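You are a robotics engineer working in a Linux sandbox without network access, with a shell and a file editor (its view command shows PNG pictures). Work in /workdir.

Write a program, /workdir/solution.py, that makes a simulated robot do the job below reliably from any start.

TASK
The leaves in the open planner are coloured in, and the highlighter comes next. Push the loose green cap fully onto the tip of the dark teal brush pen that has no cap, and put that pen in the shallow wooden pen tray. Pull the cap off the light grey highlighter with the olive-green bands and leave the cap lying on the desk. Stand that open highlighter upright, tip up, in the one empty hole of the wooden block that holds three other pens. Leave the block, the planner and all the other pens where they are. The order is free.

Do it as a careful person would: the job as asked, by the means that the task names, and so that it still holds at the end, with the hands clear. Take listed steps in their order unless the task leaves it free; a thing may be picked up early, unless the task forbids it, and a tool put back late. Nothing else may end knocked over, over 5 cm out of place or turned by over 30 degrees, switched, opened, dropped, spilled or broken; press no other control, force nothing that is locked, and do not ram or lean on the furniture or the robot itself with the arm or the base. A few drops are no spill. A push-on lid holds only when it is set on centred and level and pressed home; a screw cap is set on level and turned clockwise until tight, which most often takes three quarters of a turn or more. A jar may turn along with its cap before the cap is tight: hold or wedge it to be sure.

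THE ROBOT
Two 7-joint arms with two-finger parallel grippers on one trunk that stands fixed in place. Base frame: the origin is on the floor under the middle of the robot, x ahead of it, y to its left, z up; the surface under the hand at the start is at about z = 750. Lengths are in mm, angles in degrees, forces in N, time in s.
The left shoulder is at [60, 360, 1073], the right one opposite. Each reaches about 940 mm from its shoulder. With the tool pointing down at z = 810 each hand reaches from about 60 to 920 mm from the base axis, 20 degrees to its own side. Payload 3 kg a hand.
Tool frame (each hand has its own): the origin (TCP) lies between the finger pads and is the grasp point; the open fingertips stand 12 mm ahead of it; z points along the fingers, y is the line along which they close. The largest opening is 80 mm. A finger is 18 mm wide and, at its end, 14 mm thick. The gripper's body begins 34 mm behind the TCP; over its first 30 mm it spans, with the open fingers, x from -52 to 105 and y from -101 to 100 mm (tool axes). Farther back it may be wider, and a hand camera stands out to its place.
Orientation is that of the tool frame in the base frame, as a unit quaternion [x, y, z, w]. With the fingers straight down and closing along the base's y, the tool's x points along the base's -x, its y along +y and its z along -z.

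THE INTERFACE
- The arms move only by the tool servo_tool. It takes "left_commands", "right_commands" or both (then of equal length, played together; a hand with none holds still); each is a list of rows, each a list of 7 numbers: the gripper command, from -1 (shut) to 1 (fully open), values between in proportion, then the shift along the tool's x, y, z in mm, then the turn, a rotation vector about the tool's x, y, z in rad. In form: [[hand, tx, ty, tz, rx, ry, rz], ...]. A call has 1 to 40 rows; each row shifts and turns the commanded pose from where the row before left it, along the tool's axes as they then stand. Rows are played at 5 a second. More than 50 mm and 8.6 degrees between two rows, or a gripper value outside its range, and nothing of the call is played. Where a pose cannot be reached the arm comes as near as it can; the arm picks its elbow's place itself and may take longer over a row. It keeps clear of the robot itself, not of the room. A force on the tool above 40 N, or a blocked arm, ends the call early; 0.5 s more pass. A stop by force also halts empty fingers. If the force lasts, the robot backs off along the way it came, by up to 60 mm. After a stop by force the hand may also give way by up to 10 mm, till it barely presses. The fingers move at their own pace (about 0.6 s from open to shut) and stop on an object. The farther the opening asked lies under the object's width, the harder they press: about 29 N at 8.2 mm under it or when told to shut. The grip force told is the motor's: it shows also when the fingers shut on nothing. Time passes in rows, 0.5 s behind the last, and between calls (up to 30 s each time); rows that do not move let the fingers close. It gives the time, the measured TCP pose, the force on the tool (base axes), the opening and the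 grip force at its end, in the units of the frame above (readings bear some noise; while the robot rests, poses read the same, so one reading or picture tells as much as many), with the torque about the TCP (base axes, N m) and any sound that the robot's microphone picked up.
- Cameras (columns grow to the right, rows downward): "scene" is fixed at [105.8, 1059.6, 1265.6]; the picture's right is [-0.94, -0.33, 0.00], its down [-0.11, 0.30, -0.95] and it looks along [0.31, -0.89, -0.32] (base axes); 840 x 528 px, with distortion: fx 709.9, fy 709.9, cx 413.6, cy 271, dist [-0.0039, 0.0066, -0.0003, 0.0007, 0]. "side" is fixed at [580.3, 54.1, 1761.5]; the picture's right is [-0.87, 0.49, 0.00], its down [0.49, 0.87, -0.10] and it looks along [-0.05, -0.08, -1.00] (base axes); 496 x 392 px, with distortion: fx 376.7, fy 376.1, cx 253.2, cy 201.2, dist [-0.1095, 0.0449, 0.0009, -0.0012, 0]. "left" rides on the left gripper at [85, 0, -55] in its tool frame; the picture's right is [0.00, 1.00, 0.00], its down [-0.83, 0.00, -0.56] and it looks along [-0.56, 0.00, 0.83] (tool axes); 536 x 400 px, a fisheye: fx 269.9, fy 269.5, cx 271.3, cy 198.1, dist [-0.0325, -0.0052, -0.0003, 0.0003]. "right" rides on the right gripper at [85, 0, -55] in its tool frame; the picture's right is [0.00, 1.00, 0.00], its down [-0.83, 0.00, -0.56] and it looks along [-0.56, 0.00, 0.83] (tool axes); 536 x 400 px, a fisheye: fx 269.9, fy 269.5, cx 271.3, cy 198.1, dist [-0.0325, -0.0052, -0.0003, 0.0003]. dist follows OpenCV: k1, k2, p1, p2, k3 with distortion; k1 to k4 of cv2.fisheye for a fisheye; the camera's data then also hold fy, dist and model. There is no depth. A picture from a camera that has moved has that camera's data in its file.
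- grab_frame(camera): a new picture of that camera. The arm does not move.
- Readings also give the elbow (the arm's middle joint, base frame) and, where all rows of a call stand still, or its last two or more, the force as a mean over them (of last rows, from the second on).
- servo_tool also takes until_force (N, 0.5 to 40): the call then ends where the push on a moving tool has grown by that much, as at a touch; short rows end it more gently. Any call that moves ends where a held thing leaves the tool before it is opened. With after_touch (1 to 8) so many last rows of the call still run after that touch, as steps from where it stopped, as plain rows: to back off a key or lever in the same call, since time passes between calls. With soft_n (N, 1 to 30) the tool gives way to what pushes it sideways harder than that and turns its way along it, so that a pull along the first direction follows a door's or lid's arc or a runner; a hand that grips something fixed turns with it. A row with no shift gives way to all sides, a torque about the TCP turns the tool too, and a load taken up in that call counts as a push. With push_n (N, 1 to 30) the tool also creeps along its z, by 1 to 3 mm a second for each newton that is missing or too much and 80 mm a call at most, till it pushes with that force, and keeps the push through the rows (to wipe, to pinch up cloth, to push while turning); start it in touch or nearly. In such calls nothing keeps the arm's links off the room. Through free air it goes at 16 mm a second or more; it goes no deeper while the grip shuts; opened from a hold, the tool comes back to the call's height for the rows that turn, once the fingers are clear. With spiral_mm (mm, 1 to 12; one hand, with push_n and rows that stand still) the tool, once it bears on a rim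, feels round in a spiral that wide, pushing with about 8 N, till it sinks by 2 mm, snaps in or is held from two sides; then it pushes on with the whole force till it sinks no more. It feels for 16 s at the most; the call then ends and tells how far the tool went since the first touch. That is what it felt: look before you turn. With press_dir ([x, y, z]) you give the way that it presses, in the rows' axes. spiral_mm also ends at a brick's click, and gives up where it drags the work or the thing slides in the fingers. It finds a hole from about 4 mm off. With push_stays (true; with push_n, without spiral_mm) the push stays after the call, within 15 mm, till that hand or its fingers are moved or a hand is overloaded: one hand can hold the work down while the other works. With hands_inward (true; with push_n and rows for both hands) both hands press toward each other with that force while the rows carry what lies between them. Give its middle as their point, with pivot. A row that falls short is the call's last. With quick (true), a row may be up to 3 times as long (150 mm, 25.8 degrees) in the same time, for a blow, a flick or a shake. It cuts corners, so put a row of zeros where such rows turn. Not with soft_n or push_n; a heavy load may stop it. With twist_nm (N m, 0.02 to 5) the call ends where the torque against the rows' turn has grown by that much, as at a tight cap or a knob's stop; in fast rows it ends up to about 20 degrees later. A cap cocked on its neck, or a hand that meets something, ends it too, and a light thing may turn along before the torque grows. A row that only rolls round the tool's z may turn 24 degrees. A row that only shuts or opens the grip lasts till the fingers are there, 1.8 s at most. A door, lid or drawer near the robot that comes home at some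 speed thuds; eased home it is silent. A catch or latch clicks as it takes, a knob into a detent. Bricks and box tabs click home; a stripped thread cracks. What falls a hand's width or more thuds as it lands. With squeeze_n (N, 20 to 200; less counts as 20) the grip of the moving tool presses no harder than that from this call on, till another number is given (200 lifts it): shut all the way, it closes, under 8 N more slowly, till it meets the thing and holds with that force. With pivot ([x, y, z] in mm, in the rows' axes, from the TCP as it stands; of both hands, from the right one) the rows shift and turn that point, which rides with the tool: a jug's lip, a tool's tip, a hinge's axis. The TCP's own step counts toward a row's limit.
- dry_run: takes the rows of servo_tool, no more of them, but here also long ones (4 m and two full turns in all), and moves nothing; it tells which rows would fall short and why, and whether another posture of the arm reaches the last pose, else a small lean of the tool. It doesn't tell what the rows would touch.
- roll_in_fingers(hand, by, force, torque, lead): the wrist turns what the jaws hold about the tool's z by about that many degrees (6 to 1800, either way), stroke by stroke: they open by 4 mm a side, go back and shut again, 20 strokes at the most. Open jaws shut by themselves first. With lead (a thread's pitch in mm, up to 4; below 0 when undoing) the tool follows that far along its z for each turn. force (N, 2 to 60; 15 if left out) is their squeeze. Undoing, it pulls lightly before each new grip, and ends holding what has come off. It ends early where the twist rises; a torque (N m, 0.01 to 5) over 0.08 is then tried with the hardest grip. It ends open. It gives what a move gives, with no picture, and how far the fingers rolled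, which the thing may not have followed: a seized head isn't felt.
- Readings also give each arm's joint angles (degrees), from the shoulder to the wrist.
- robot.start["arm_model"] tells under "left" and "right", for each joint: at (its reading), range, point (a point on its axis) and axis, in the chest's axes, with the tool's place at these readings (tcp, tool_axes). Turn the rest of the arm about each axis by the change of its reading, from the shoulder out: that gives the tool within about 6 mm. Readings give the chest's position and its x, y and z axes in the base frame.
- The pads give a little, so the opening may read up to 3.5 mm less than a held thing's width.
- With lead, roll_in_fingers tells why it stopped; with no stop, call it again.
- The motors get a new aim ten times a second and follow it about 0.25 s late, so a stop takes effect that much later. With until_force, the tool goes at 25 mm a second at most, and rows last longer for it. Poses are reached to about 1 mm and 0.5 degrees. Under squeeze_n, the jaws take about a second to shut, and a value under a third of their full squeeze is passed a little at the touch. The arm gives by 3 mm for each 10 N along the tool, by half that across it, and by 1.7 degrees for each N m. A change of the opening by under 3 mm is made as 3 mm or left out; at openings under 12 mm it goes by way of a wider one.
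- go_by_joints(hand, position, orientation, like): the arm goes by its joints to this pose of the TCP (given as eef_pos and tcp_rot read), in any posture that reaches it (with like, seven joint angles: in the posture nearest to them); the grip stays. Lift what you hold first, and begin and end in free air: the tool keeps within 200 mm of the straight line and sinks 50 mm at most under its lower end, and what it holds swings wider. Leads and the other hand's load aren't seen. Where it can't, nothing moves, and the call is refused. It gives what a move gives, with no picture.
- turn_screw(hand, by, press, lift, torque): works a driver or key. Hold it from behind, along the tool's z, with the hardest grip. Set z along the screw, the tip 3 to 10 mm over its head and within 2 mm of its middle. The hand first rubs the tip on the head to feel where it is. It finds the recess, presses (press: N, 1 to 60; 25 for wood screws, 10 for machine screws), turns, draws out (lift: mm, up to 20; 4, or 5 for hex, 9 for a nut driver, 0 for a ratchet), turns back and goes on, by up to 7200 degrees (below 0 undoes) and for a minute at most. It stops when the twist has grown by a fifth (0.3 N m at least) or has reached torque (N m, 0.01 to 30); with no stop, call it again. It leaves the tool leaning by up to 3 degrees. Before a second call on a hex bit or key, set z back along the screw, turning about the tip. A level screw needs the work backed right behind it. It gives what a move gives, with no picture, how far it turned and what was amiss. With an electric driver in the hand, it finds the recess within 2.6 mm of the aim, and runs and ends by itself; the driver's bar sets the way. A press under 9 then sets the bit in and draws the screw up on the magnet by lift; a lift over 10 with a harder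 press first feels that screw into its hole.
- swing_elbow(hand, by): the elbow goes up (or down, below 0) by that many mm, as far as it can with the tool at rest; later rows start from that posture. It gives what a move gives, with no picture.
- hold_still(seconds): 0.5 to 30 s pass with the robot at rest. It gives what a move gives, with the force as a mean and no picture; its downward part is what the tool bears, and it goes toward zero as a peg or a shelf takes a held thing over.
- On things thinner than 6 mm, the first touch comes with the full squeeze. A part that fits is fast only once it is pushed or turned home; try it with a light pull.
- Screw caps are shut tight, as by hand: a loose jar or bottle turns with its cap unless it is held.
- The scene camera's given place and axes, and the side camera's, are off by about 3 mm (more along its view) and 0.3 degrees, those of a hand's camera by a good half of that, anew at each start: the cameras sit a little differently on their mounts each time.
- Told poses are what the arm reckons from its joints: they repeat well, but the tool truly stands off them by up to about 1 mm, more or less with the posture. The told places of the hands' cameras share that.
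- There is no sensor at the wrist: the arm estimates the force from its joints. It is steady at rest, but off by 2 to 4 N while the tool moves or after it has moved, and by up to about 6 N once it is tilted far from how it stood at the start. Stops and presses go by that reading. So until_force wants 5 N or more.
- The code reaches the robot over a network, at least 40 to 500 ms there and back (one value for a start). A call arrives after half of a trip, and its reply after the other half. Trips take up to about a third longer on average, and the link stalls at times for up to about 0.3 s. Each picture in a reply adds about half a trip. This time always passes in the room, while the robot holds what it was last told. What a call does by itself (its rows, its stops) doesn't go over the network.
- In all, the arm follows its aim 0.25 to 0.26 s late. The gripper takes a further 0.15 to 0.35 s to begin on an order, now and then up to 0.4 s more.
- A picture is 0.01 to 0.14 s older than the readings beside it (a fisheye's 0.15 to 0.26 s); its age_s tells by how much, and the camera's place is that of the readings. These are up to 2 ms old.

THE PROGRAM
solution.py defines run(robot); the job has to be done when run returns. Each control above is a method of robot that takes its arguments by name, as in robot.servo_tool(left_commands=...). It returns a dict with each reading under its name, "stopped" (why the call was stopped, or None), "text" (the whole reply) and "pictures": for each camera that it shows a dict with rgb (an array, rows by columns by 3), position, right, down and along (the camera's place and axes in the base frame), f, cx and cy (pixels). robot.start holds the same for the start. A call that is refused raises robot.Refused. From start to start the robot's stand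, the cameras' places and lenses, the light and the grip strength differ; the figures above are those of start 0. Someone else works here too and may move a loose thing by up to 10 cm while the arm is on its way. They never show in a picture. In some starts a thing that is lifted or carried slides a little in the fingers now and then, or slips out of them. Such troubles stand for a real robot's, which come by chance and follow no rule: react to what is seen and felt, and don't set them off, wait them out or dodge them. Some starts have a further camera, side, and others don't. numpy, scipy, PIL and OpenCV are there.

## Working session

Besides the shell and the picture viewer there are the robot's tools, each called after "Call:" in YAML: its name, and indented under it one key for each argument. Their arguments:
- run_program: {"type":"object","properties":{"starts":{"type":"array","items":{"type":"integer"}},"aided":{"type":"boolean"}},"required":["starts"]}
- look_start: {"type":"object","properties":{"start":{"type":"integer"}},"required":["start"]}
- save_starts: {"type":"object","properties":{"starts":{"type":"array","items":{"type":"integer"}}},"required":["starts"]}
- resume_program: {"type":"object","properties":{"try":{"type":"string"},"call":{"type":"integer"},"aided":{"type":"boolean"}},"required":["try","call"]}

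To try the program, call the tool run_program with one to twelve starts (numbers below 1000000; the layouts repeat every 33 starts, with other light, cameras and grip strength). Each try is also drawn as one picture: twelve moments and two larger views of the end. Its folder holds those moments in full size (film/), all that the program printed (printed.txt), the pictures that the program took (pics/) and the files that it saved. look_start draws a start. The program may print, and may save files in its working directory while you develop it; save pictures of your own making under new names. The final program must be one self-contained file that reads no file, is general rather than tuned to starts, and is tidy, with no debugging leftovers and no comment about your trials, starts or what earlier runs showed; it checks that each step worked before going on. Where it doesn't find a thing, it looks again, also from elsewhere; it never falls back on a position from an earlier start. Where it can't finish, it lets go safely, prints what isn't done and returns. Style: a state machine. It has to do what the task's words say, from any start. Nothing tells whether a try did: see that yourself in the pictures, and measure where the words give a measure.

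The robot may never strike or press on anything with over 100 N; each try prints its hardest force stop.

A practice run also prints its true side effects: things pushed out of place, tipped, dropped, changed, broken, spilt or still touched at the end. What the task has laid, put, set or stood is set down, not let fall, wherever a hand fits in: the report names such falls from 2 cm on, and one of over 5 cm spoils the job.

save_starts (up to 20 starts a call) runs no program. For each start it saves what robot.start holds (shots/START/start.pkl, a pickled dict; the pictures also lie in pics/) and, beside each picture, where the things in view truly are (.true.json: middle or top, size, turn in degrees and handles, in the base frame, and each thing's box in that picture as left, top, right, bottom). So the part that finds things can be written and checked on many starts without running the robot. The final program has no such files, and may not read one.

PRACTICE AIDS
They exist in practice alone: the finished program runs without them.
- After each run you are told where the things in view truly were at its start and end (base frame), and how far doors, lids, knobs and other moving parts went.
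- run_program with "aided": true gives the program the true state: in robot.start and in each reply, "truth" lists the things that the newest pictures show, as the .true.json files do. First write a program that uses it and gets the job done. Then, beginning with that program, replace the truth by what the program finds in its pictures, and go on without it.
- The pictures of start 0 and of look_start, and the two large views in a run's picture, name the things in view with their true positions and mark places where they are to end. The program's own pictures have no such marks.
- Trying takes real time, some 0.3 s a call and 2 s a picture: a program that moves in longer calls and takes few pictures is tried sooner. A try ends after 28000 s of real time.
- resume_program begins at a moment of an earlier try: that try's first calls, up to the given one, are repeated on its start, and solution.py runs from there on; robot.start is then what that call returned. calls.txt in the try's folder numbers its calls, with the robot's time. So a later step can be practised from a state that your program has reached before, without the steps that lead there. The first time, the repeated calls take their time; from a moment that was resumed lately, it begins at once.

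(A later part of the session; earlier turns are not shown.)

```bash
cd /workdir && ls -la . src dev && cat src/p0_head.py src/p1_vision.py
```

```text
.:
total 44
drwxr-xr-x  9 agent agent 4096 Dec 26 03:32 .
drwxr-xr-x 22 root  root  4096 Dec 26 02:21 ..
drwxr-xr-x  2 agent agent 4096 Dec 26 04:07 dev
drwxr-xr-x  2 agent agent 4096 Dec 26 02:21 pics
drwxr-xr-x 31 agent agent 4096 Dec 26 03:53 runs
drwxr-xr-x 42 agent agent 4096 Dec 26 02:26 shots
-rw-r--r--  1 agent agent 4592 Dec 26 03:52 solution.py
drwxr-xr-x  2 agent agent 4096 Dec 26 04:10 src
drwxr-xr-x  3 agent agent 4096 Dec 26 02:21 start0
drwxr-xr-x  2 agent agent 4096 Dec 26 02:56 view

dev:
total 148
drwxr-xr-x 2 agent agent 4096 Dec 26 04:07 .
drwxr-xr-x 9 agent agent 4096 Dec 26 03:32 ..
-rw-r--r-- 1 agent agent  888 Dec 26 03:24 b1.py
-rw-r--r-- 1 agent agent  801 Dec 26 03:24 c1.py
-rw-r--r-- 1 agent agent  552 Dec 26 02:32 camcheck.py
-rw-r--r-- 1 agent agent 1127 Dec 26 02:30 ex1.py
-rw-r--r-- 1 agent agent 1470 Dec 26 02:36 ex2.py
-rw-r--r-- 1 agent agent  800 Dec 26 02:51 ex3.py
-rw-r--r-- 1 agent agent 2017 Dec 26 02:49 ex4.py
-rw-r--r-- 1 agent agent 6129 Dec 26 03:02 ex5.py
-rw-r--r-- 1 agent agent  921 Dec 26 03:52 ex6.py
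-rw-r--r-- 1 agent agent 1225 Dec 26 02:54 fing.py
-rw-r--r-- 1 agent agent 1033 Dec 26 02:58 k1.py
-rw-r--r-- 1 agent agent 1873 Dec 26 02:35 kin.py
-rw-r--r-- 1 agent agent 3843 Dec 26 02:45 lib0.py
-rw-r--r-- 1 agent agent 3671 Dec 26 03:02 lib1.py
-rw-r--r-- 1 agent agent 1419 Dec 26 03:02 mock.py
-rw-r--r-- 1 agent agent  836 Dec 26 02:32 mos.py
-rw-r--r-- 1 agent agent  202 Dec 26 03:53 q1.py
-rw-r--r-- 1 agent agent  612 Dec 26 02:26 sheet.py
-rw-r--r-- 1 agent agent 3606 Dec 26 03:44 t0.py
-rw-r--r-- 1 agent agent  374 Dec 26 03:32 t1.py
-rw-r--r-- 1 agent agent 1210 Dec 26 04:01 t10.py
-rw-r--r-- 1 agent agent 1672 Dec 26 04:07 t11.py
-rw-r--r-- 1 agent agent  778 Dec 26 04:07 t12.py
-rw-r--r-- 1 agent agent 1596 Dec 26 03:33 t2.py
-rw-r--r-- 1 agent agent 1163 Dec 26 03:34 t3.py
-rw-r--r-- 1 agent agent 2834 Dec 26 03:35 t4.py
-rw-r--r-- 1 agent agent  680 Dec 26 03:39 t5.py
-rw-r--r-- 1 agent agent 1140 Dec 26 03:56 t6.py
-rw-r--r-- 1 agent agent  782 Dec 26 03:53 t7.py
-rw-r--r-- 1 agent agent  542 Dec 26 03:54 t8.py
-rw-r--r-- 1 agent agent 1399 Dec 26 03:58 t9.py
-rw-r--r-- 1 agent agent  734 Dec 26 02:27 tab.py
-rw-r--r-- 1 agent agent  508 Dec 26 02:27 tab2.py
-rw-r--r-- 1 agent agent 1592 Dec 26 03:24 v0.py

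src:
total 44
drwxr-xr-x 2 agent agent  4096 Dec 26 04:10 .
drwxr-xr-x 9 agent agent  4096 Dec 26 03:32 ..
-rw-r--r-- 1 agent agent  2387 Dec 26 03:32 p0_head.py
-rw-r--r-- 1 agent agent 22070 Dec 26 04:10 p1_vision.py
-rw-r--r-- 1 agent agent  7180 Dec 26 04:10 p2_rig.py
"""Cap the brush pen and lay it in the tray; uncap the highlighter and stand it in the block.

Lengths are in mm, angles in degrees, forces in N.
"""
from collections import namedtuple

import cv2
import numpy as np
from scipy.optimize import least_squares
from scipy.spatial.transform import Rotation

DESK = 750.0
UP = np.array([0.0, 0.0, 1.0])
SIDES = ("left", "right")


# ---------------------------------------------------------------- geometry

def unit(vector):
    return vector / (np.linalg.norm(vector, axis=-1, keepdims=True) + 1e-9)


def level(azimuth):
    """The level unit vector with this azimuth."""
    return np.array([np.cos(np.radians(azimuth)), np.sin(np.radians(azimuth)), 0.0])


def azimuth_of(vector):
    return np.degrees(np.arctan2(vector[1], vector[0]))


def wrap(angle):
    return (angle + 180.0) % 360.0 - 180.0


def turn(rotation_vector):
    return Rotation.from_rotvec(rotation_vector, degrees=True).as_matrix()


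def attitude(heading, pitch=0.0, lean=0.0):
    """Axes with z down and x at the heading; pitch lifts x, lean rolls about the heading."""
    return Rotation.from_euler("ZXY", [heading, lean, -pitch], degrees=True).as_matrix() * [1, -1, -1]


def angles_of(axes):
    """Heading, pitch and lean: the inverse of attitude()."""
    heading, lean, pitch = Rotation.from_matrix(axes * [1, -1, -1]).as_euler("ZXY", degrees=True)
    return np.array([heading, -pitch, lean])


class Pose:
    """A place and three axes, the columns of a matrix."""

    def __init__(self, place=(0.0, 0.0, 0.0), axes=np.eye(3)):
        self.place = np.array(place, float)
        self.axes = np.array(axes, float)

    def __mul__(self, other):
        return Pose(self.outer(other.place), self.axes @ other.axes)

    def inverse(self):
        return Pose(self.inner(np.zeros(3)), self.axes.T)

    def outer(self, points):
        return np.asarray(points) @ self.axes.T + self.place

    def inner(self, points):
        return (np.asarray(points) - self.place) @ self.axes

    def along(self, distance):
        """The point at this distance along the x axis."""
        return self.place + distance * self.axes[:, 0]

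    def shifted(self, shift):
        return Pose(self.place + shift, self.axes)

    def nudged(self, change):
        """Shifted along and turned about its own axes."""
        return self * Pose(change[:3], turn(change[3:6]))


# ---------------------------------------------------------------- pictures

# The range of each paint in log R/G, log G/B and log brightness against the desk.
PAINTS = {
    "teal": ((-1.0, -0.19), (-0.2, 0.14), (-2.4, -0.05)),
    "green": ((-0.22, -0.07), (0.14, 0.6), (-1.7, 0.1)),
    "brush": ((-0.1, 0.03), (0.0, 0.3), (-1.6, -0.15)),
    "grey": ((-0.09, 0.08), (-0.1, 0.18), (-0.65, 0.3)),
    "band": ((-0.05, 0.08), (0.33, 0.85), (-1.3, 0.3)),
    "slate": ((-0.16, -0.04), (-0.12, 0.06), (-1.1, -0.15)),
    "wood": ((0.13, 0.36), (0.3, 0.8), (-0.7, 0.6)),
    "paper": ((-0.08, 0.05), (-0.12, 0.14), (-0.25, 9.0)),
    "pale": ((0.1, 0.19), (0.21, 0.34), (-0.3, 0.6)),
    "dark": ((-0.04, 1.0), (-1.0, 1.5), (-9.0, -0.55)),
}
PAINT_FADE = np.array([0.08, 0.1, 0.3])
DESK_TINT = np.array([0.21, 0.48])

Hand = namedtuple("Hand", "pose opening load")


def hand_boxes(opening):
    """Boxes in the tool frame that hide what lies behind them: body, pads and finger links."""
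    half = opening / 2
    boxes = [((-32, -100, -100), (31, 100, -36))]
    for low, high in (((-10, half, -11), (10, half + 16, 13)), ((-10, half + 9, -40), (11, half + 29, -5))):
        boxes += [(low, high), ((low[0], -high[1], low[2]), (high[0], -low[1], high[2]))]
    return boxes


class View:
    """A picture from a hand's camera, with a map of how well each pixel matches each paint."""

    def __init__(self, side, picture, camera, hands):
        self.side, self.camera, self.hands = side, camera, hands
        self.focal = np.array([picture["f"], picture["fy"]])
        self.centre = np.array([picture["cx"], picture["cy"]])
        self.bend = np.r_[picture["dist"][3::-1], 1.0]
        self.rgb = cv2.GaussianBlur(np.asarray(picture["rgb"], np.float32), (0, 0), 0.7)
        self.maps = self._paint_maps()

    def _paint_maps(self):
        logs = np.log(self.rgb + 4)
        tone = np.dstack([-np.diff(logs, axis=2), logs.mean(axis=2)])
        glare = self.rgb[..., 0] > 247
        desk = (np.abs(tone[..., :2] - DESK_TINT) < (0.17, 0.25)).all(axis=2) & (tone[..., 2] > 4) & ~glare
        tone -= np.median(tone[desk], axis=0) - np.r_[DESK_TINT, 0] if desk.mean() > 0.02 else (0, 0, 4.8)
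        tone[glare, 0] = 0.45 * tone[glare, 1]
        maps = {}
        for name, ranges in PAINTS.items():
            low, high = np.transpose(ranges)
            maps[name] = np.clip(1 - np.maximum(low - tone, tone - high) / PAINT_FADE, 0, 1).prod(axis=2)
        maps["thing"] = 1 - np.maximum(maps["wood"], maps["paper"])
        slope = sum(cv2.Sobel(logs, -1, k, 1 - k, scale=0.125) ** 2 for k in (0, 1)).mean(axis=2)
        maps["edge"] = slope / (slope + 0.04 ** 2)
        return {name: image.astype(np.float32) for name, image in maps.items()}

    def project(self, points, camera=None):
        rays = (camera or self.camera).inner(points)
        aside = np.hypot(rays[..., :1], rays[..., 1:2]) + 1e-9
        angle = np.arctan2(aside, rays[..., 2:])
        return rays[..., :2] / aside * angle * np.polyval(self.bend, angle ** 2) * self.focal + self.centre

    def paint_at(self, paint, points):
        return sample(self.maps[paint], self.project(points))

    def sees(self, points, through=None):
        """Which points lie in the picture, hidden neither by a hand nor by its load (but for hand `through`)."""
        pixels = self.project(points)
        seen = ((pixels > 2) & (pixels < np.array(self.rgb.shape[1::-1]) - 3)).all(axis=-1)
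        seen &= unit(self.camera.inner(points))[..., 2] > 0.52
        for side, hand in self.hands.items():
            blinds = [(hand.pose, box) for box in hand_boxes(hand.opening)]
            if hand.load and side != through:
                rod = hand.load.shape
                blinds.append((hand.pose * hand.load.pose, ((rod.rear, -7, -5), (rod.front, 7, 5))))
            for frame, (low, high) in blinds:
                eye = frame.inner(self.camera.place)
                rays = frame.inner(points) - eye + 1e-9
                first, second = (low - eye) / rays, (high - eye) / rays
                enter, leave = np.minimum(first, second).max(axis=-1), np.maximum(first, second).min(axis=-1)
                seen &= (enter > leave) | (enter > 1) | (leave < 0)
        return seen

    def pixel_size(self, point):
        return np.linalg.norm(point - self.camera.place) / self.focal[0]


def sample(image, pixels):
    pixels = np.asarray(pixels, np.float32)
    return cv2.remap(image, pixels[..., 0], pixels[..., 1], cv2.INTER_LINEAR)


def grid(xs, ys, z):
    """Points on a level plane, as an array of len(xs) by len(ys)."""
    return np.stack(np.meshgrid(xs, ys, [z], indexing="ij"), axis=-1)[:, :, 0].astype(float)


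# ---------------------------------------------------------------- shapes
#
# A shape gives, in its own frame and for a camera at `eye`,
#   probes: groups of points that show a paint (weight above 0) or don't (below 0),
#   marks:  points on its outline, each with the direction across the outline.
# A search over a whole picture starts from its `key`, a point and a paint, with the origin at
# height `rest` over the desk; it goes in steps of `grain` and through `sweep` degrees, and a
# score of `enough` counts as found.

Probe = namedtuple("Probe", "paint weight points")


class Rod:
    """A pen or a cap: a radius and paints along its x axis."""

    rest, grain, sweep, slack = 10.0, 2.0, 360, (4, 3, 6, 0, 4, 3)

    def __init__(self, name, profile, paints, key, enough, girth_slack=0.01):
        self.name, self.profile, self.paints = name, profile, paints
        self.enough, self.girth_slack = enough, girth_slack
        self.key = next((np.array([key, 0.0, 0.0]), paint) for low, high, paint in paints if low <= key <= high)
        self.stations, self.radii = np.transpose(profile)
        self.rear, self.front = self.stations[[0, -1]]

    def capped(self, name, cap, middle, key):
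        """This pen with the middle of a cap at the given station."""
        mouth = middle + cap.rear
        profile = [(s, r) for s, r in self.profile if s <= mouth] + [(s + middle + 0.01, r) for s, r in cap.profile]
        paints = [(low, min(high, mouth), paint) for low, high, paint in self.paints if low < mouth]
        paints += [(low + middle, high + middle, paint) for low, high, paint in cap.paints]
        return Rod(name, profile, paints, key, self.enough, cap.girth_slack)

    def beyond(self, station):
        """The part of this pen between a station and its tip."""
        profile = [(station, self.radius(station))] + [(s, r) for s, r in self.profile if s > station]
        paints = [(max(low, station), high, paint) for low, high, paint in self.paints if high > station]
        return Rod(self.name, profile, paints, self.key[0][0], self.enough)

    def radius(self, station):
        return np.interp(station, self.stations, self.radii)

    def _surface(self, eye, stations, across, extra=0.0):
        """Points on the side that faces the eye; across runs from -1 to 1 between the outlines."""
        facing = unit(eye * [0, 1, 1])
        sideways = np.cross([1, 0, 0], facing)
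        stations = np.asarray(stations, float)[:, None]
        radius = self.radius(stations) + extra
        return np.vstack([stations * [1, 0, 0] + radius * (k * sideways + np.sqrt(1 - k * k) * facing)
                          for k in across])

    def _end(self, eye, outward, beyond=0.0):
        """Where the outline crosses the axis at the rear (outward -1) or the front (1)."""
        stations, rims = np.tile(self.stations, 2), np.r_[self.radii, -self.radii]
        last = np.argmax(outward * np.arctan2(stations - eye[0], np.hypot(*eye[1:]) - rims))
        return np.array([[stations[last] + outward * beyond, 0, 0]]) + rims[last] * unit(eye * [0, 1, 1])

    def probes(self, eye, pixel, lying):
        margin = 0.8 + 1.2 * pixel
        groups = []
        for low, high, paint in self.paints:
            count = int(np.clip((high - low) / 4, 2, 24))
            stations = low + (high - low) * (np.arange(count) + 0.5) / count
            weight = np.sqrt(high - low)
            groups.append(Probe(paint, weight, self._surface(eye, stations, (-0.5, 0, 0.5))))
            groups.append(Probe(paint, -0.7 * weight, self._surface(eye, stations, (-1, 1), margin)))
        for outward, paint in ((-1, self.paints[0][2]), (1, self.paints[-1][2])):
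            groups.append(Probe(paint, -4.0, np.vstack([self._end(eye, outward, margin + k) for k in (0, 2, 5)])))
        outline = self._surface(eye, np.linspace(self.rear + 1, self.front - 1, 24), (-1, 1))
        groups.append(Probe("edge", 0.5 * credit(groups), outline))
        for outward in (-1, 1) if lying else ():
            beyond = [self._end(eye, outward, margin + k) + [0, y, 0] for k in (1, 4, 8, 13) for y in (-4, 0, 4)]
            groups.append(Probe("thing", -0.3 * credit(groups), np.vstack(beyond)))
        return groups

    def marks(self, eye):
        # Stations at even steps in the picture, and none at a shoulder.
        distance = np.hypot(*eye[1:])
        bearings = np.arctan2([self.rear + 2 - eye[0], self.front - 2 - eye[0]], distance)
        stations = eye[0] + distance * np.tan(np.arange(*bearings, 0.015))
        stations = stations[np.abs(self.radius(stations + 1.5) - self.radius(stations - 1.5)) < 0.75]
        sides = self._surface(eye, stations, (-1, 1))
        rings = [a[1] for a, b in zip(self.paints, self.paints[1:]) if a[2] != b[2] and a[1] == b[0]]
        crossings = np.vstack(3 * [self._end(eye, -1), self._end(eye, 1)] + [self._surface(eye, rings, (-0.3, 0, 0.3))])
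        return np.vstack([sides, crossings]), np.vstack([unit(sides * [0, 1, 1]), [[1, 0, 0]] * len(crossings)])


def rectangle(half_x, half_y, z, count, middle_x=0.0):
    """Points round a level rectangle, each with its outward direction."""
    points, directions = [], []
    for k in np.linspace(-1, 1, count + 2)[1:-1]:
        for sign in (-1, 1):
            points += [(middle_x + sign * half_x, k * half_y, z), (middle_x + k * half_x, sign * half_y, z)]
            directions += [(sign, 0, 0), (0, sign, 0)]
    return np.array(points), np.array(directions, float)


class Tray:
    """The shallow pen tray, its x axis along the pens."""

    name, enough, girth_slack = "pen tray", 0.68, 0.0
    rest, grain, sweep, slack = 0.0, 4.0, 180, (4, 4, 0, 0, 0, 1.5)
    half, wall, floor, top = np.array([104.0, 125.0]), 5.0, 5.0, 16.0
    key = (np.array([101.0, 122.0, 16.0]), "edge")

    def ring(self, outside, count=10):
        return rectangle(*(self.half + outside), self.top, count)

    def probes(self, eye, pixel, lying):
        return [Probe("edge", 1.0, self.ring(0)[0]), Probe("edge", 1.0, self.ring(-self.wall)[0]),
                Probe("wood", 1.0, self.ring(-self.wall / 2)[0]), Probe("edge", -1.0, self.ring(10)[0]),
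                Probe("wood", 0.5, self.ring(22)[0])]

    def marks(self, eye):
        return [np.vstack(pair) for pair in zip(self.ring(0, 14), self.ring(-self.wall, 14))]


class Block:
    """The wooden block, its x axis along the row of holes and toward the empty one."""

    name, enough, girth_slack = "wooden block", 0.8, 0.0
    rest, grain, sweep, slack = 0.0, 2.5, 360, (3, 3, 0, 0, 0, 3)
    half, top, depth, pen_top = np.array([56.0, 23.0]), 58.0, 54.0, 140.0
    hole, hole_half, pens = np.array([39.0, 0.0, 58.0]), 7.0, (-39.0, -13.0, 13.0)
    key = (hole, "dark")

    def rim(self, outside, count):
        return rectangle(self.hole_half + outside, self.hole_half + outside, self.top, count, self.hole[0])

    def probes(self, eye, pixel, lying):
        shafts = np.array([(x, 0, z) for x in self.pens for z in np.linspace(self.top + 8, self.pen_top - 6, 7)])
        beside = np.cross(UP, unit((eye - shafts) * [1, 1, 0]))
        return [Probe("dark", 1.0, self.rim(-3.5, 2)[0]), Probe("dark", 1.0, shafts[:14]),
                Probe("pale", 2.0, self.rim(4.0, 3)[0]), Probe("thing", 1.0, shafts[14:]),
                Probe("teal", -2.0, shafts), Probe("edge", 1.0, self.rim(0, 3)[0]),
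                Probe("edge", 1.0, np.vstack([shafts - 5.5 * beside, shafts + 5.5 * beside])),
                Probe("pale", 2.0, rectangle(*(self.half - 5), self.top, 6)[0]),
                Probe("wood", 1.0, rectangle(*(self.half + 12), self.top, 6)[0])]

    def marks(self, eye):
        return [np.vstack(pair) for pair in zip(self.rim(0, 5), rectangle(*self.half, self.top, 3))]

    def solid(self):
        """Points on the block and its pens, to keep the hands away from."""
        pens = [(x, 0, z) for x in self.pens for z in np.linspace(self.top, self.pen_top, 9)]
        return np.vstack([rectangle(*self.half, z, 9)[0] for z in (15, 35, self.top)] + [pens])


PEN = Rod("brush pen",
          [(-89, 3.9), (-45, 4.95), (0, 5.05), (51, 5.05), (51.1, 4.25), (62, 4.25), (63.5, 4.4), (77.6, 2.6),
           (77.7, 2.45), (84, 1.6), (89.2, 0.35)],
          [(-89, -75, "teal"), (-75, 51, "teal"), (51, 77.6, "teal"), (77.6, 87, "brush")], key=0, enough=0.8)
PEN_CAP = Rod("green cap", [(-24, 6.7), (0, 6.5), (22, 6.1), (23.6, 5.5)],
              [(-24, -7.2, "teal"), (-7.2, 23.6, "green")], key=8, enough=0.8, girth_slack=0.04)
MARKER = Rod("open highlighter",
             [(-62.5, 3.8), (-59.5, 4.9), (-52, 5.35), (37.2, 5.5), (37.3, 4.35), (45, 4.35), (52, 3.65), (55, 3.1),
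              (55.1, 2.05), (61.5, 1.4)],
             [(-62.5, 10, "grey"), (10, 15.4, "band"), (15.4, 19.1, "grey"), (19.1, 24.5, "band"),
              (24.5, 28, "grey"), (28, 33.5, "band"), (33.5, 55, "grey"), (55, 61.5, "band")], key=22, enough=0.7)
MARKER_CAP = Rod("highlighter's cap", [(-18, 5.75), (18, 5.55)], [(-18, 10, "slate"), (13.5, 18, "slate")],
                 key=-4, enough=0.7, girth_slack=0.02)
PEN_CAP_SEAT, MARKER_CAP_SEAT = 75.0, 55.4
CAPPED_PEN = PEN.capped("capped brush pen", PEN_CAP, PEN_CAP_SEAT, key=83)
CAPPED_MARKER = MARKER.capped("highlighter", MARKER_CAP, MARKER_CAP_SEAT, key=22)
TRAY, BLOCK = Tray(), Block()


# ---------------------------------------------------------------- fitting shapes to pictures

# A shape with a guess at its pose (in the base frame, or in the tool frame of `hand`) and the
# slack of that guess: shifts along and turns about the shape's own axes.
Guess = namedtuple("Guess", "shape pose slack hand", defaults=[None])
Edges = namedtuple("Edges", "points outward pixels normals weights")
Sighting = namedtuple("Sighting", "view guess pose score share edges")

CAMERA_SLACK = np.array([1.5, 1.5, 1.5, 0.2, 0.2, 0.2])
SWELL_SLACK = 0.25  # pixels by which blur makes outlines swell or shrink


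def carrier(view, guess):
    return view.hands[guess.hand].pose if guess.hand else Pose()


def visible(view, guess, pose, points):
    """A held thing lies midway between the pads, wherever the camera's error seems to put it."""
    if guess.hand:
        pose = Pose(pose.place * [1, 0, 1], pose.axes)
    return view.sees((carrier(view, guess) * pose).outer(points), through=guess.hand)


def credit(groups):
    return sum(max(group.weight, 0) for group in groups) + 1e-6


def visible_probes(view, guess, pose):
    """The probes that the camera can see, and their share of all."""
    placed = carrier(view, guess) * pose
    eye = placed.inner(view.camera.place)
    lying = not guess.hand and abs(placed.axes[2, 0]) < 0.5
    groups = guess.shape.probes(eye, view.pixel_size(placed.place), lying)
    seen = np.split(visible(view, guess, pose, np.vstack([group.points for group in groups])),
                    np.cumsum([len(group.points) for group in groups]))
    kept = []
    for (paint, weight, points), mask in zip(groups, seen):
        if guess.hand and paint != "edge":  # at a grazing angle a pen only mirrors the desk
            mask = mask & (np.abs(unit(points - eye)[:, 0]) < 0.79)
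        if mask.any():
            kept.append(Probe(paint, weight * mask.mean(), points[mask]))
    return kept, credit(kept) / credit(groups)


def match(view, groups, pose, changes):
    """For each change of the pose, how well the picture shows the probes: 1 at best."""
    turns = turn(changes[:, 3:6])
    total = np.zeros(len(changes))
    for group in groups:
        points = pose.outer(group.points @ turns.transpose(0, 2, 1) + changes[:, None, :3])
        total += group.weight * view.paint_at(group.paint, points).mean(axis=1)
    return total / credit(groups)


def settle(view, guess):
    """The pose near the guess that matches the picture best, by ever narrower random sampling."""
    random = np.random.default_rng(0)
    start = carrier(view, guess) * guess.pose
    mean, spread = np.zeros(6), np.eye(6)
    for _ in range(14):
        groups, _ = visible_probes(view, guess, guess.pose.nudged(mean * guess.slack))
        tries = random.multivariate_normal(mean, spread, 400)
        merit = match(view, groups, start, tries * guess.slack) - 0.006 * (tries ** 2).sum(axis=1)
        best = tries[np.argsort(-merit)[:25]]
        mean, spread = best.mean(axis=0), 0.7 * np.cov(best.T) + 0.3 * spread
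    return guess.pose.nudged(mean * guess.slack)


def find_edges(view, guess, pose):
    """For each visible mark, the strongest edge near where the pose puts it."""
    placed = carrier(view, guess) * pose
    points, across = guess.shape.marks(placed.inner(view.camera.place))
    seen = visible(view, guess, pose, points)
    pixels = view.project(placed.outer(points))
    normals = unit(view.project(placed.outer(points + 0.1 * across)) - pixels)
    steps = np.arange(-5.0, 5.1, 0.25)
    colours = sample(view.rgb, pixels[:, None] + steps[:, None] * normals[:, None])
    slope = np.linalg.norm(colours[:, 4:] - colours[:, :-4], axis=2)
    steps = steps[2:-2]
    peak = np.argmax(slope * np.exp(-(steps / 3.0) ** 2 / 2), axis=1)
    near = np.abs(steps - steps[peak, None]) <= 1.5
    strength = (slope * near).max(axis=1)
    crest = np.maximum(slope - 0.6 * strength[:, None], 0) * near + 1e-9
    pixels = pixels + ((crest * steps).sum(axis=1) / crest.sum(axis=1))[:, None] * normals
    outward = across[:, 0] == 0
    return Edges(*(column[seen] for column in (points, outward, pixels, normals, strength / (strength + 15))))


def fuse(sightings, cameras_err=True):
    """The poses that explain the edges of all the sightings at once, one for each shape."""
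    guesses = {s.guess.shape: s.guess for s in sightings}
    sides = sorted({s.view.side for s in sightings})
    slack = np.array([np.r_[g.slack, g.shape.girth_slack] for g in guesses.values()]
                     + [np.r_[CAMERA_SLACK * cameras_err, SWELL_SLACK]] * len(sides))

    def changes_of(x):
        return dict(zip([*guesses, *sides], x.reshape(slack.shape) * slack))

    def misfit(x, softness):
        changes, parts = changes_of(x), [x]
        for view, guess, *_, edges in sightings:
            change, error = changes[guess.shape], changes[view.side]
            pose = carrier(view, guess) * guesses[guess.shape].pose.nudged(change)
            points = pose.outer(edges.points * (1 + change[6] * np.array([0, 1, 1])))
            off = ((view.project(points, view.camera.nudged(error)) - edges.pixels) * edges.normals).sum(axis=1)
            off += error[6] * edges.outward
            parts.append(edges.weights * np.sign(off) * softness * np.sqrt(np.log1p((off / softness) ** 2)) / 0.8)
        return np.concatenate(parts)

    x = np.zeros(slack.size)
    for softness in (6.0, 0.8):
        x = least_squares(misfit, x, args=(softness,), max_nfev=15).x
    return {shape: guess.pose.nudged(changes_of(x)[shape]) for shape, guess in guesses.items()}


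def sight(view, guess, wider=1.0):
    """Look for a shape near a guess in one picture."""
    loose = guess._replace(slack=np.hypot(wider * np.array(guess.slack), [1.5, 1.5, 1.0, 0, 0.2, 0.2]))
    pose = settle(view, loose)
    for _ in range(2):
        near = loose._replace(pose=pose, slack=np.minimum(loose.slack, 3))
        pose = fuse([Sighting(view, near, pose, 0, 0, find_edges(view, guess, pose))], False)[guess.shape]
    groups, share = visible_probes(view, guess, pose)
    score = match(view, groups, carrier(view, guess) * pose, np.zeros((1, 6)))[0]
    return Sighting(view, guess, pose, score, share, find_edges(view, guess, pose))


def scan(view, shape, count=3):
    """Sightings of a shape lying or standing anywhere on the desk in a picture."""
    key, paint = shape.key
    span = np.arange(-400, 400, shape.grain)
    cells = grid(view.camera.place[0] + span, view.camera.place[1] + span, DESK + shape.rest + key[2])
    seeds = cells[view.paint_at(paint, cells) > 0.4]
    seeds = seeds[view.sees(seeds) & (np.linalg.norm(seeds - view.camera.place, axis=1) < 520)]
    if not len(seeds):
        return []
    seeds = np.random.default_rng(0).permutation(seeds)[:4000]
    groups = shape.probes(400 * UP, 1.0, True)
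    sieves = [group for group in groups if group.weight > 0][:4]
    reach = max(np.linalg.norm(group.points - key, axis=1).max() for group in groups)
    changes = []
    for heading in np.arange(0, shape.sweep, np.degrees(2 * shape.grain / reach)):
        axes = turn(heading * UP)
        places, merit = seeds - axes @ key, 0.0
        for (paint, _, points), keep in zip(sieves, (1200, 400, 150, 60)):
            merit = merit + view.paint_at(paint, places[:, None] + points[::len(points) // 7 + 1] @ axes.T).mean(axis=1)
            best = np.argsort(-merit)[:keep]
            places, merit = places[best], merit[best]
        changes.append(np.hstack([places, np.tile(heading * UP, (len(places), 1))]))
    changes = np.vstack(changes)
    merit = match(view, groups, Pose(), changes)
    found = []
    while len(found) < count and merit.max() > 0.3:
        best = changes[np.argmax(merit)]
        found.append(sight(view, Guess(shape, Pose().nudged(best), shape.slack)))
        same = (np.linalg.norm(changes[:, :2] - best[:2], axis=1) < 20) & (np.abs(wrap(changes[:, 5] - best[5])) < 30)
        merit[same] = 0
    return sorted((s for s in found if s.share > 0.7), key=lambda s: -s.score)
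```

```bash
cd /workdir && cat src/p2_rig.py
```

```text
# ---------------------------------------------------------------- the arms

SHOULDERS = {"left": np.array([60.0, 360.0, 0.0]), "right": np.array([60.0, -360.0, 0.0])}
INWARD = {"left": 270.0, "right": 90.0}  # the heading of a level hand that points at the other one
WIDE, SHUT = 80.0, 0.0
FINGERTIP, FINGER_HALF = 12.0, 9.0


class Trouble(Exception):
    """A step did not work as it should."""


def other(side):
    return SIDES[side == "left"]


def is_level(pose):
    return pose.axes[2, 2] > -0.5


def span(side, point):
    """The level distance of a point from a shoulder."""
    return np.linalg.norm((point - SHOULDERS[side])[..., :2], axis=-1)


def easy_heading(side, point):
    """The heading of a hand that points down over this point with its wrist in mid range."""
    return azimuth_of(point - SHOULDERS[side]) + (135.0 if side == "left" else 225.0)


def steering(side, pose):
    """Heading, pitch and lean, the heading counted within the range through which the wrist turns."""
    angles = angles_of(pose.axes)
    middle = INWARD[side] if is_level(pose) else easy_heading(side, pose.place)
    angles[0] = middle + wrap(angles[0] - middle)
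    return angles


def raised(pose):
    """The pose at a height where the hand and its load clear all that is on the desk."""
    return pose.shifted(max(DESK + (270 if is_level(pose) else 190) - pose.place[2], 0) * UP)


def backed(pose, distance):
    return pose.shifted(-distance * pose.axes[:, 2])


def resting(side, hand_level):
    """Where a hand waits, out of the other one's way, and tips between pointing down and level."""
    return Pose((570, 0.95 * SHOULDERS[side][1], DESK + 270), attitude(INWARD[side], 90 * hand_level))


class Rig:
    """Both arms, what they hold and what the microphone heard."""

    def __init__(self, robot):
        self.robot, self.reading = robot, robot.start
        self.grips = dict.fromkeys(SIDES, WIDE)
        self.loads = dict.fromkeys(SIDES)
        self.dropped, self.sounds = {}, ""
        self.mounts = {}
        for side in SIDES:
            picture = robot.start["pictures"][side]
            camera = Pose(picture["position"], np.transpose([picture[axis] for axis in ("right", "down", "along")]))
            self.mounts[side] = self.pose(side).inverse() * camera

    def pose(self, side):
        return Pose(self.reading[side + "_eef_pos"], Rotation.from_quat(self.reading[side + "_tcp_rot"]).as_matrix())

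    def opening(self, side):
        return self.reading[side + "_opening"]

    def load_pose(self, side):
        return self.pose(side) * self.loads[side].pose

    def tool_for(self, side, pose):
        """The pose of the tool that gives its load this pose."""
        return pose * self.loads[side].pose.inverse()

    def look(self, side):
        picture = self._call(self.robot.grab_frame, camera=side)["pictures"][side]
        hands = {name: Hand(self.pose(name), self.opening(name), self.loads[name]) for name in SIDES}
        return View(side, picture, self.pose(side) * self.mounts[side], hands)

    def _call(self, control, **arguments):
        try:
            reply = control(**arguments)
        except self.robot.Refused as refusal:
            raise Trouble(f"a call was refused: {refusal}") from refusal
        self.sounds += " ".join(line for line in reply["text"].splitlines() if line.startswith("heard"))
        return reply

    def _rows(self, side, path, stride, swing=7.5):
        rows, here = [], self.pose(side)
        for goal in path:
            start, angles = here.place, steering(side, here)
            shift, change = goal.place - start, steering(side, goal) - angles
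            count = int(np.ceil(max(np.linalg.norm(shift) / stride, np.linalg.norm(change) / swing, 0.1)))
            for part in np.arange(1, count + 1) / count:
                there = Pose(start + part * shift, attitude(*(angles + part * change)))
                step, here = here.inverse() * there, there
                rows.append([*step.place, *Rotation.from_matrix(step.axes).as_rotvec()])
        return rows

    def _commands(self, side, rows):
        return {side + "_commands": [[self.grips[side] / 40 - 1, *map(float, row)] for row in rows]}

    def _play(self, rows, still, **options):
        """Play rows and then some that stand still; gives the reason if that ended early."""
        count = max(map(len, rows.values())) + still
        for first in range(0, count, 40):
            commands = {}
            for side, own in rows.items():
                commands.update(self._commands(side, (own + [[0] * 6] * (count - len(own)))[first:first + 40]))
            self.reading = self._call(self.robot.servo_tool, **commands, **options)
            self.check_loads()
            if self.reading["stopped"]:
                return self.reading["stopped"]
        return None

    def check_loads(self):
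        lost = [side for side in SIDES if self.loads[side] and self.opening(side) < 4]
        for side in lost:
            self.dropped[self.loads[side].shape] = self.load_pose(side)
            self.loads[side] = None
        if lost:
            raise Trouble(f"the {lost[0]} hand has lost its load")

    def move(self, paths, stride=35.0):
        """Lead one hand or both straight from each pose of its path to the next."""
        stopped = self._play({side: self._rows(side, path, stride) for side, path in paths.items()}, still=2)
        if stopped:
            raise Trouble(stopped)

    def shift(self, side, shift, stride=15.0):
        self.move({side: [self.pose(side).shifted(shift)]}, stride)

    def touch(self, side, goal, force=5.0, stride=1.0):
        """Creep toward a pose; true if the hand or its load met something on the way."""
        return bool(self._play({side: self._rows(side, [goal], stride)}, still=0, until_force=force))

    def jaws(self, side, opening):
        self.grips[side] = opening
        self._play({side: []}, still=3)

    def release(self, side):
        self.loads[side] = None
        self.jaws(side, self.opening(side) + 13)

    def route(self, side, goal):
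        here = self.pose(side)
        tipping = [resting(side, is_level(pose)) for pose in (here, goal)] if is_level(here) != is_level(goal) else []
        return [raised(here), *tipping, raised(goal), goal]

    def travel(self, goals):
        """Take the hands up, across and down to their goals; a hand that has none makes way first."""
        for side in SIDES:
            if side not in goals:
                self.park(side)
        self.move({side: self.route(side, goal) for side, goal in goals.items()})

    def park(self, side):
        here = self.pose(side)
        goal = resting(side, is_level(here))
        if np.linalg.norm(goal.place - here.place) > 20:
            self.move({side: self.route(side, goal)})

    def reaches(self, side, goal):
        if abs(steering(side, goal)[0] - easy_heading(side, goal.place)) > 172:
            return False
        rows = self._rows(side, self.route(side, backed(goal, 50)) + [goal], stride=200, swing=30)
        return "would fall short" not in self._call(self.robot.dry_run, **self._commands(side, rows))["text"]
```

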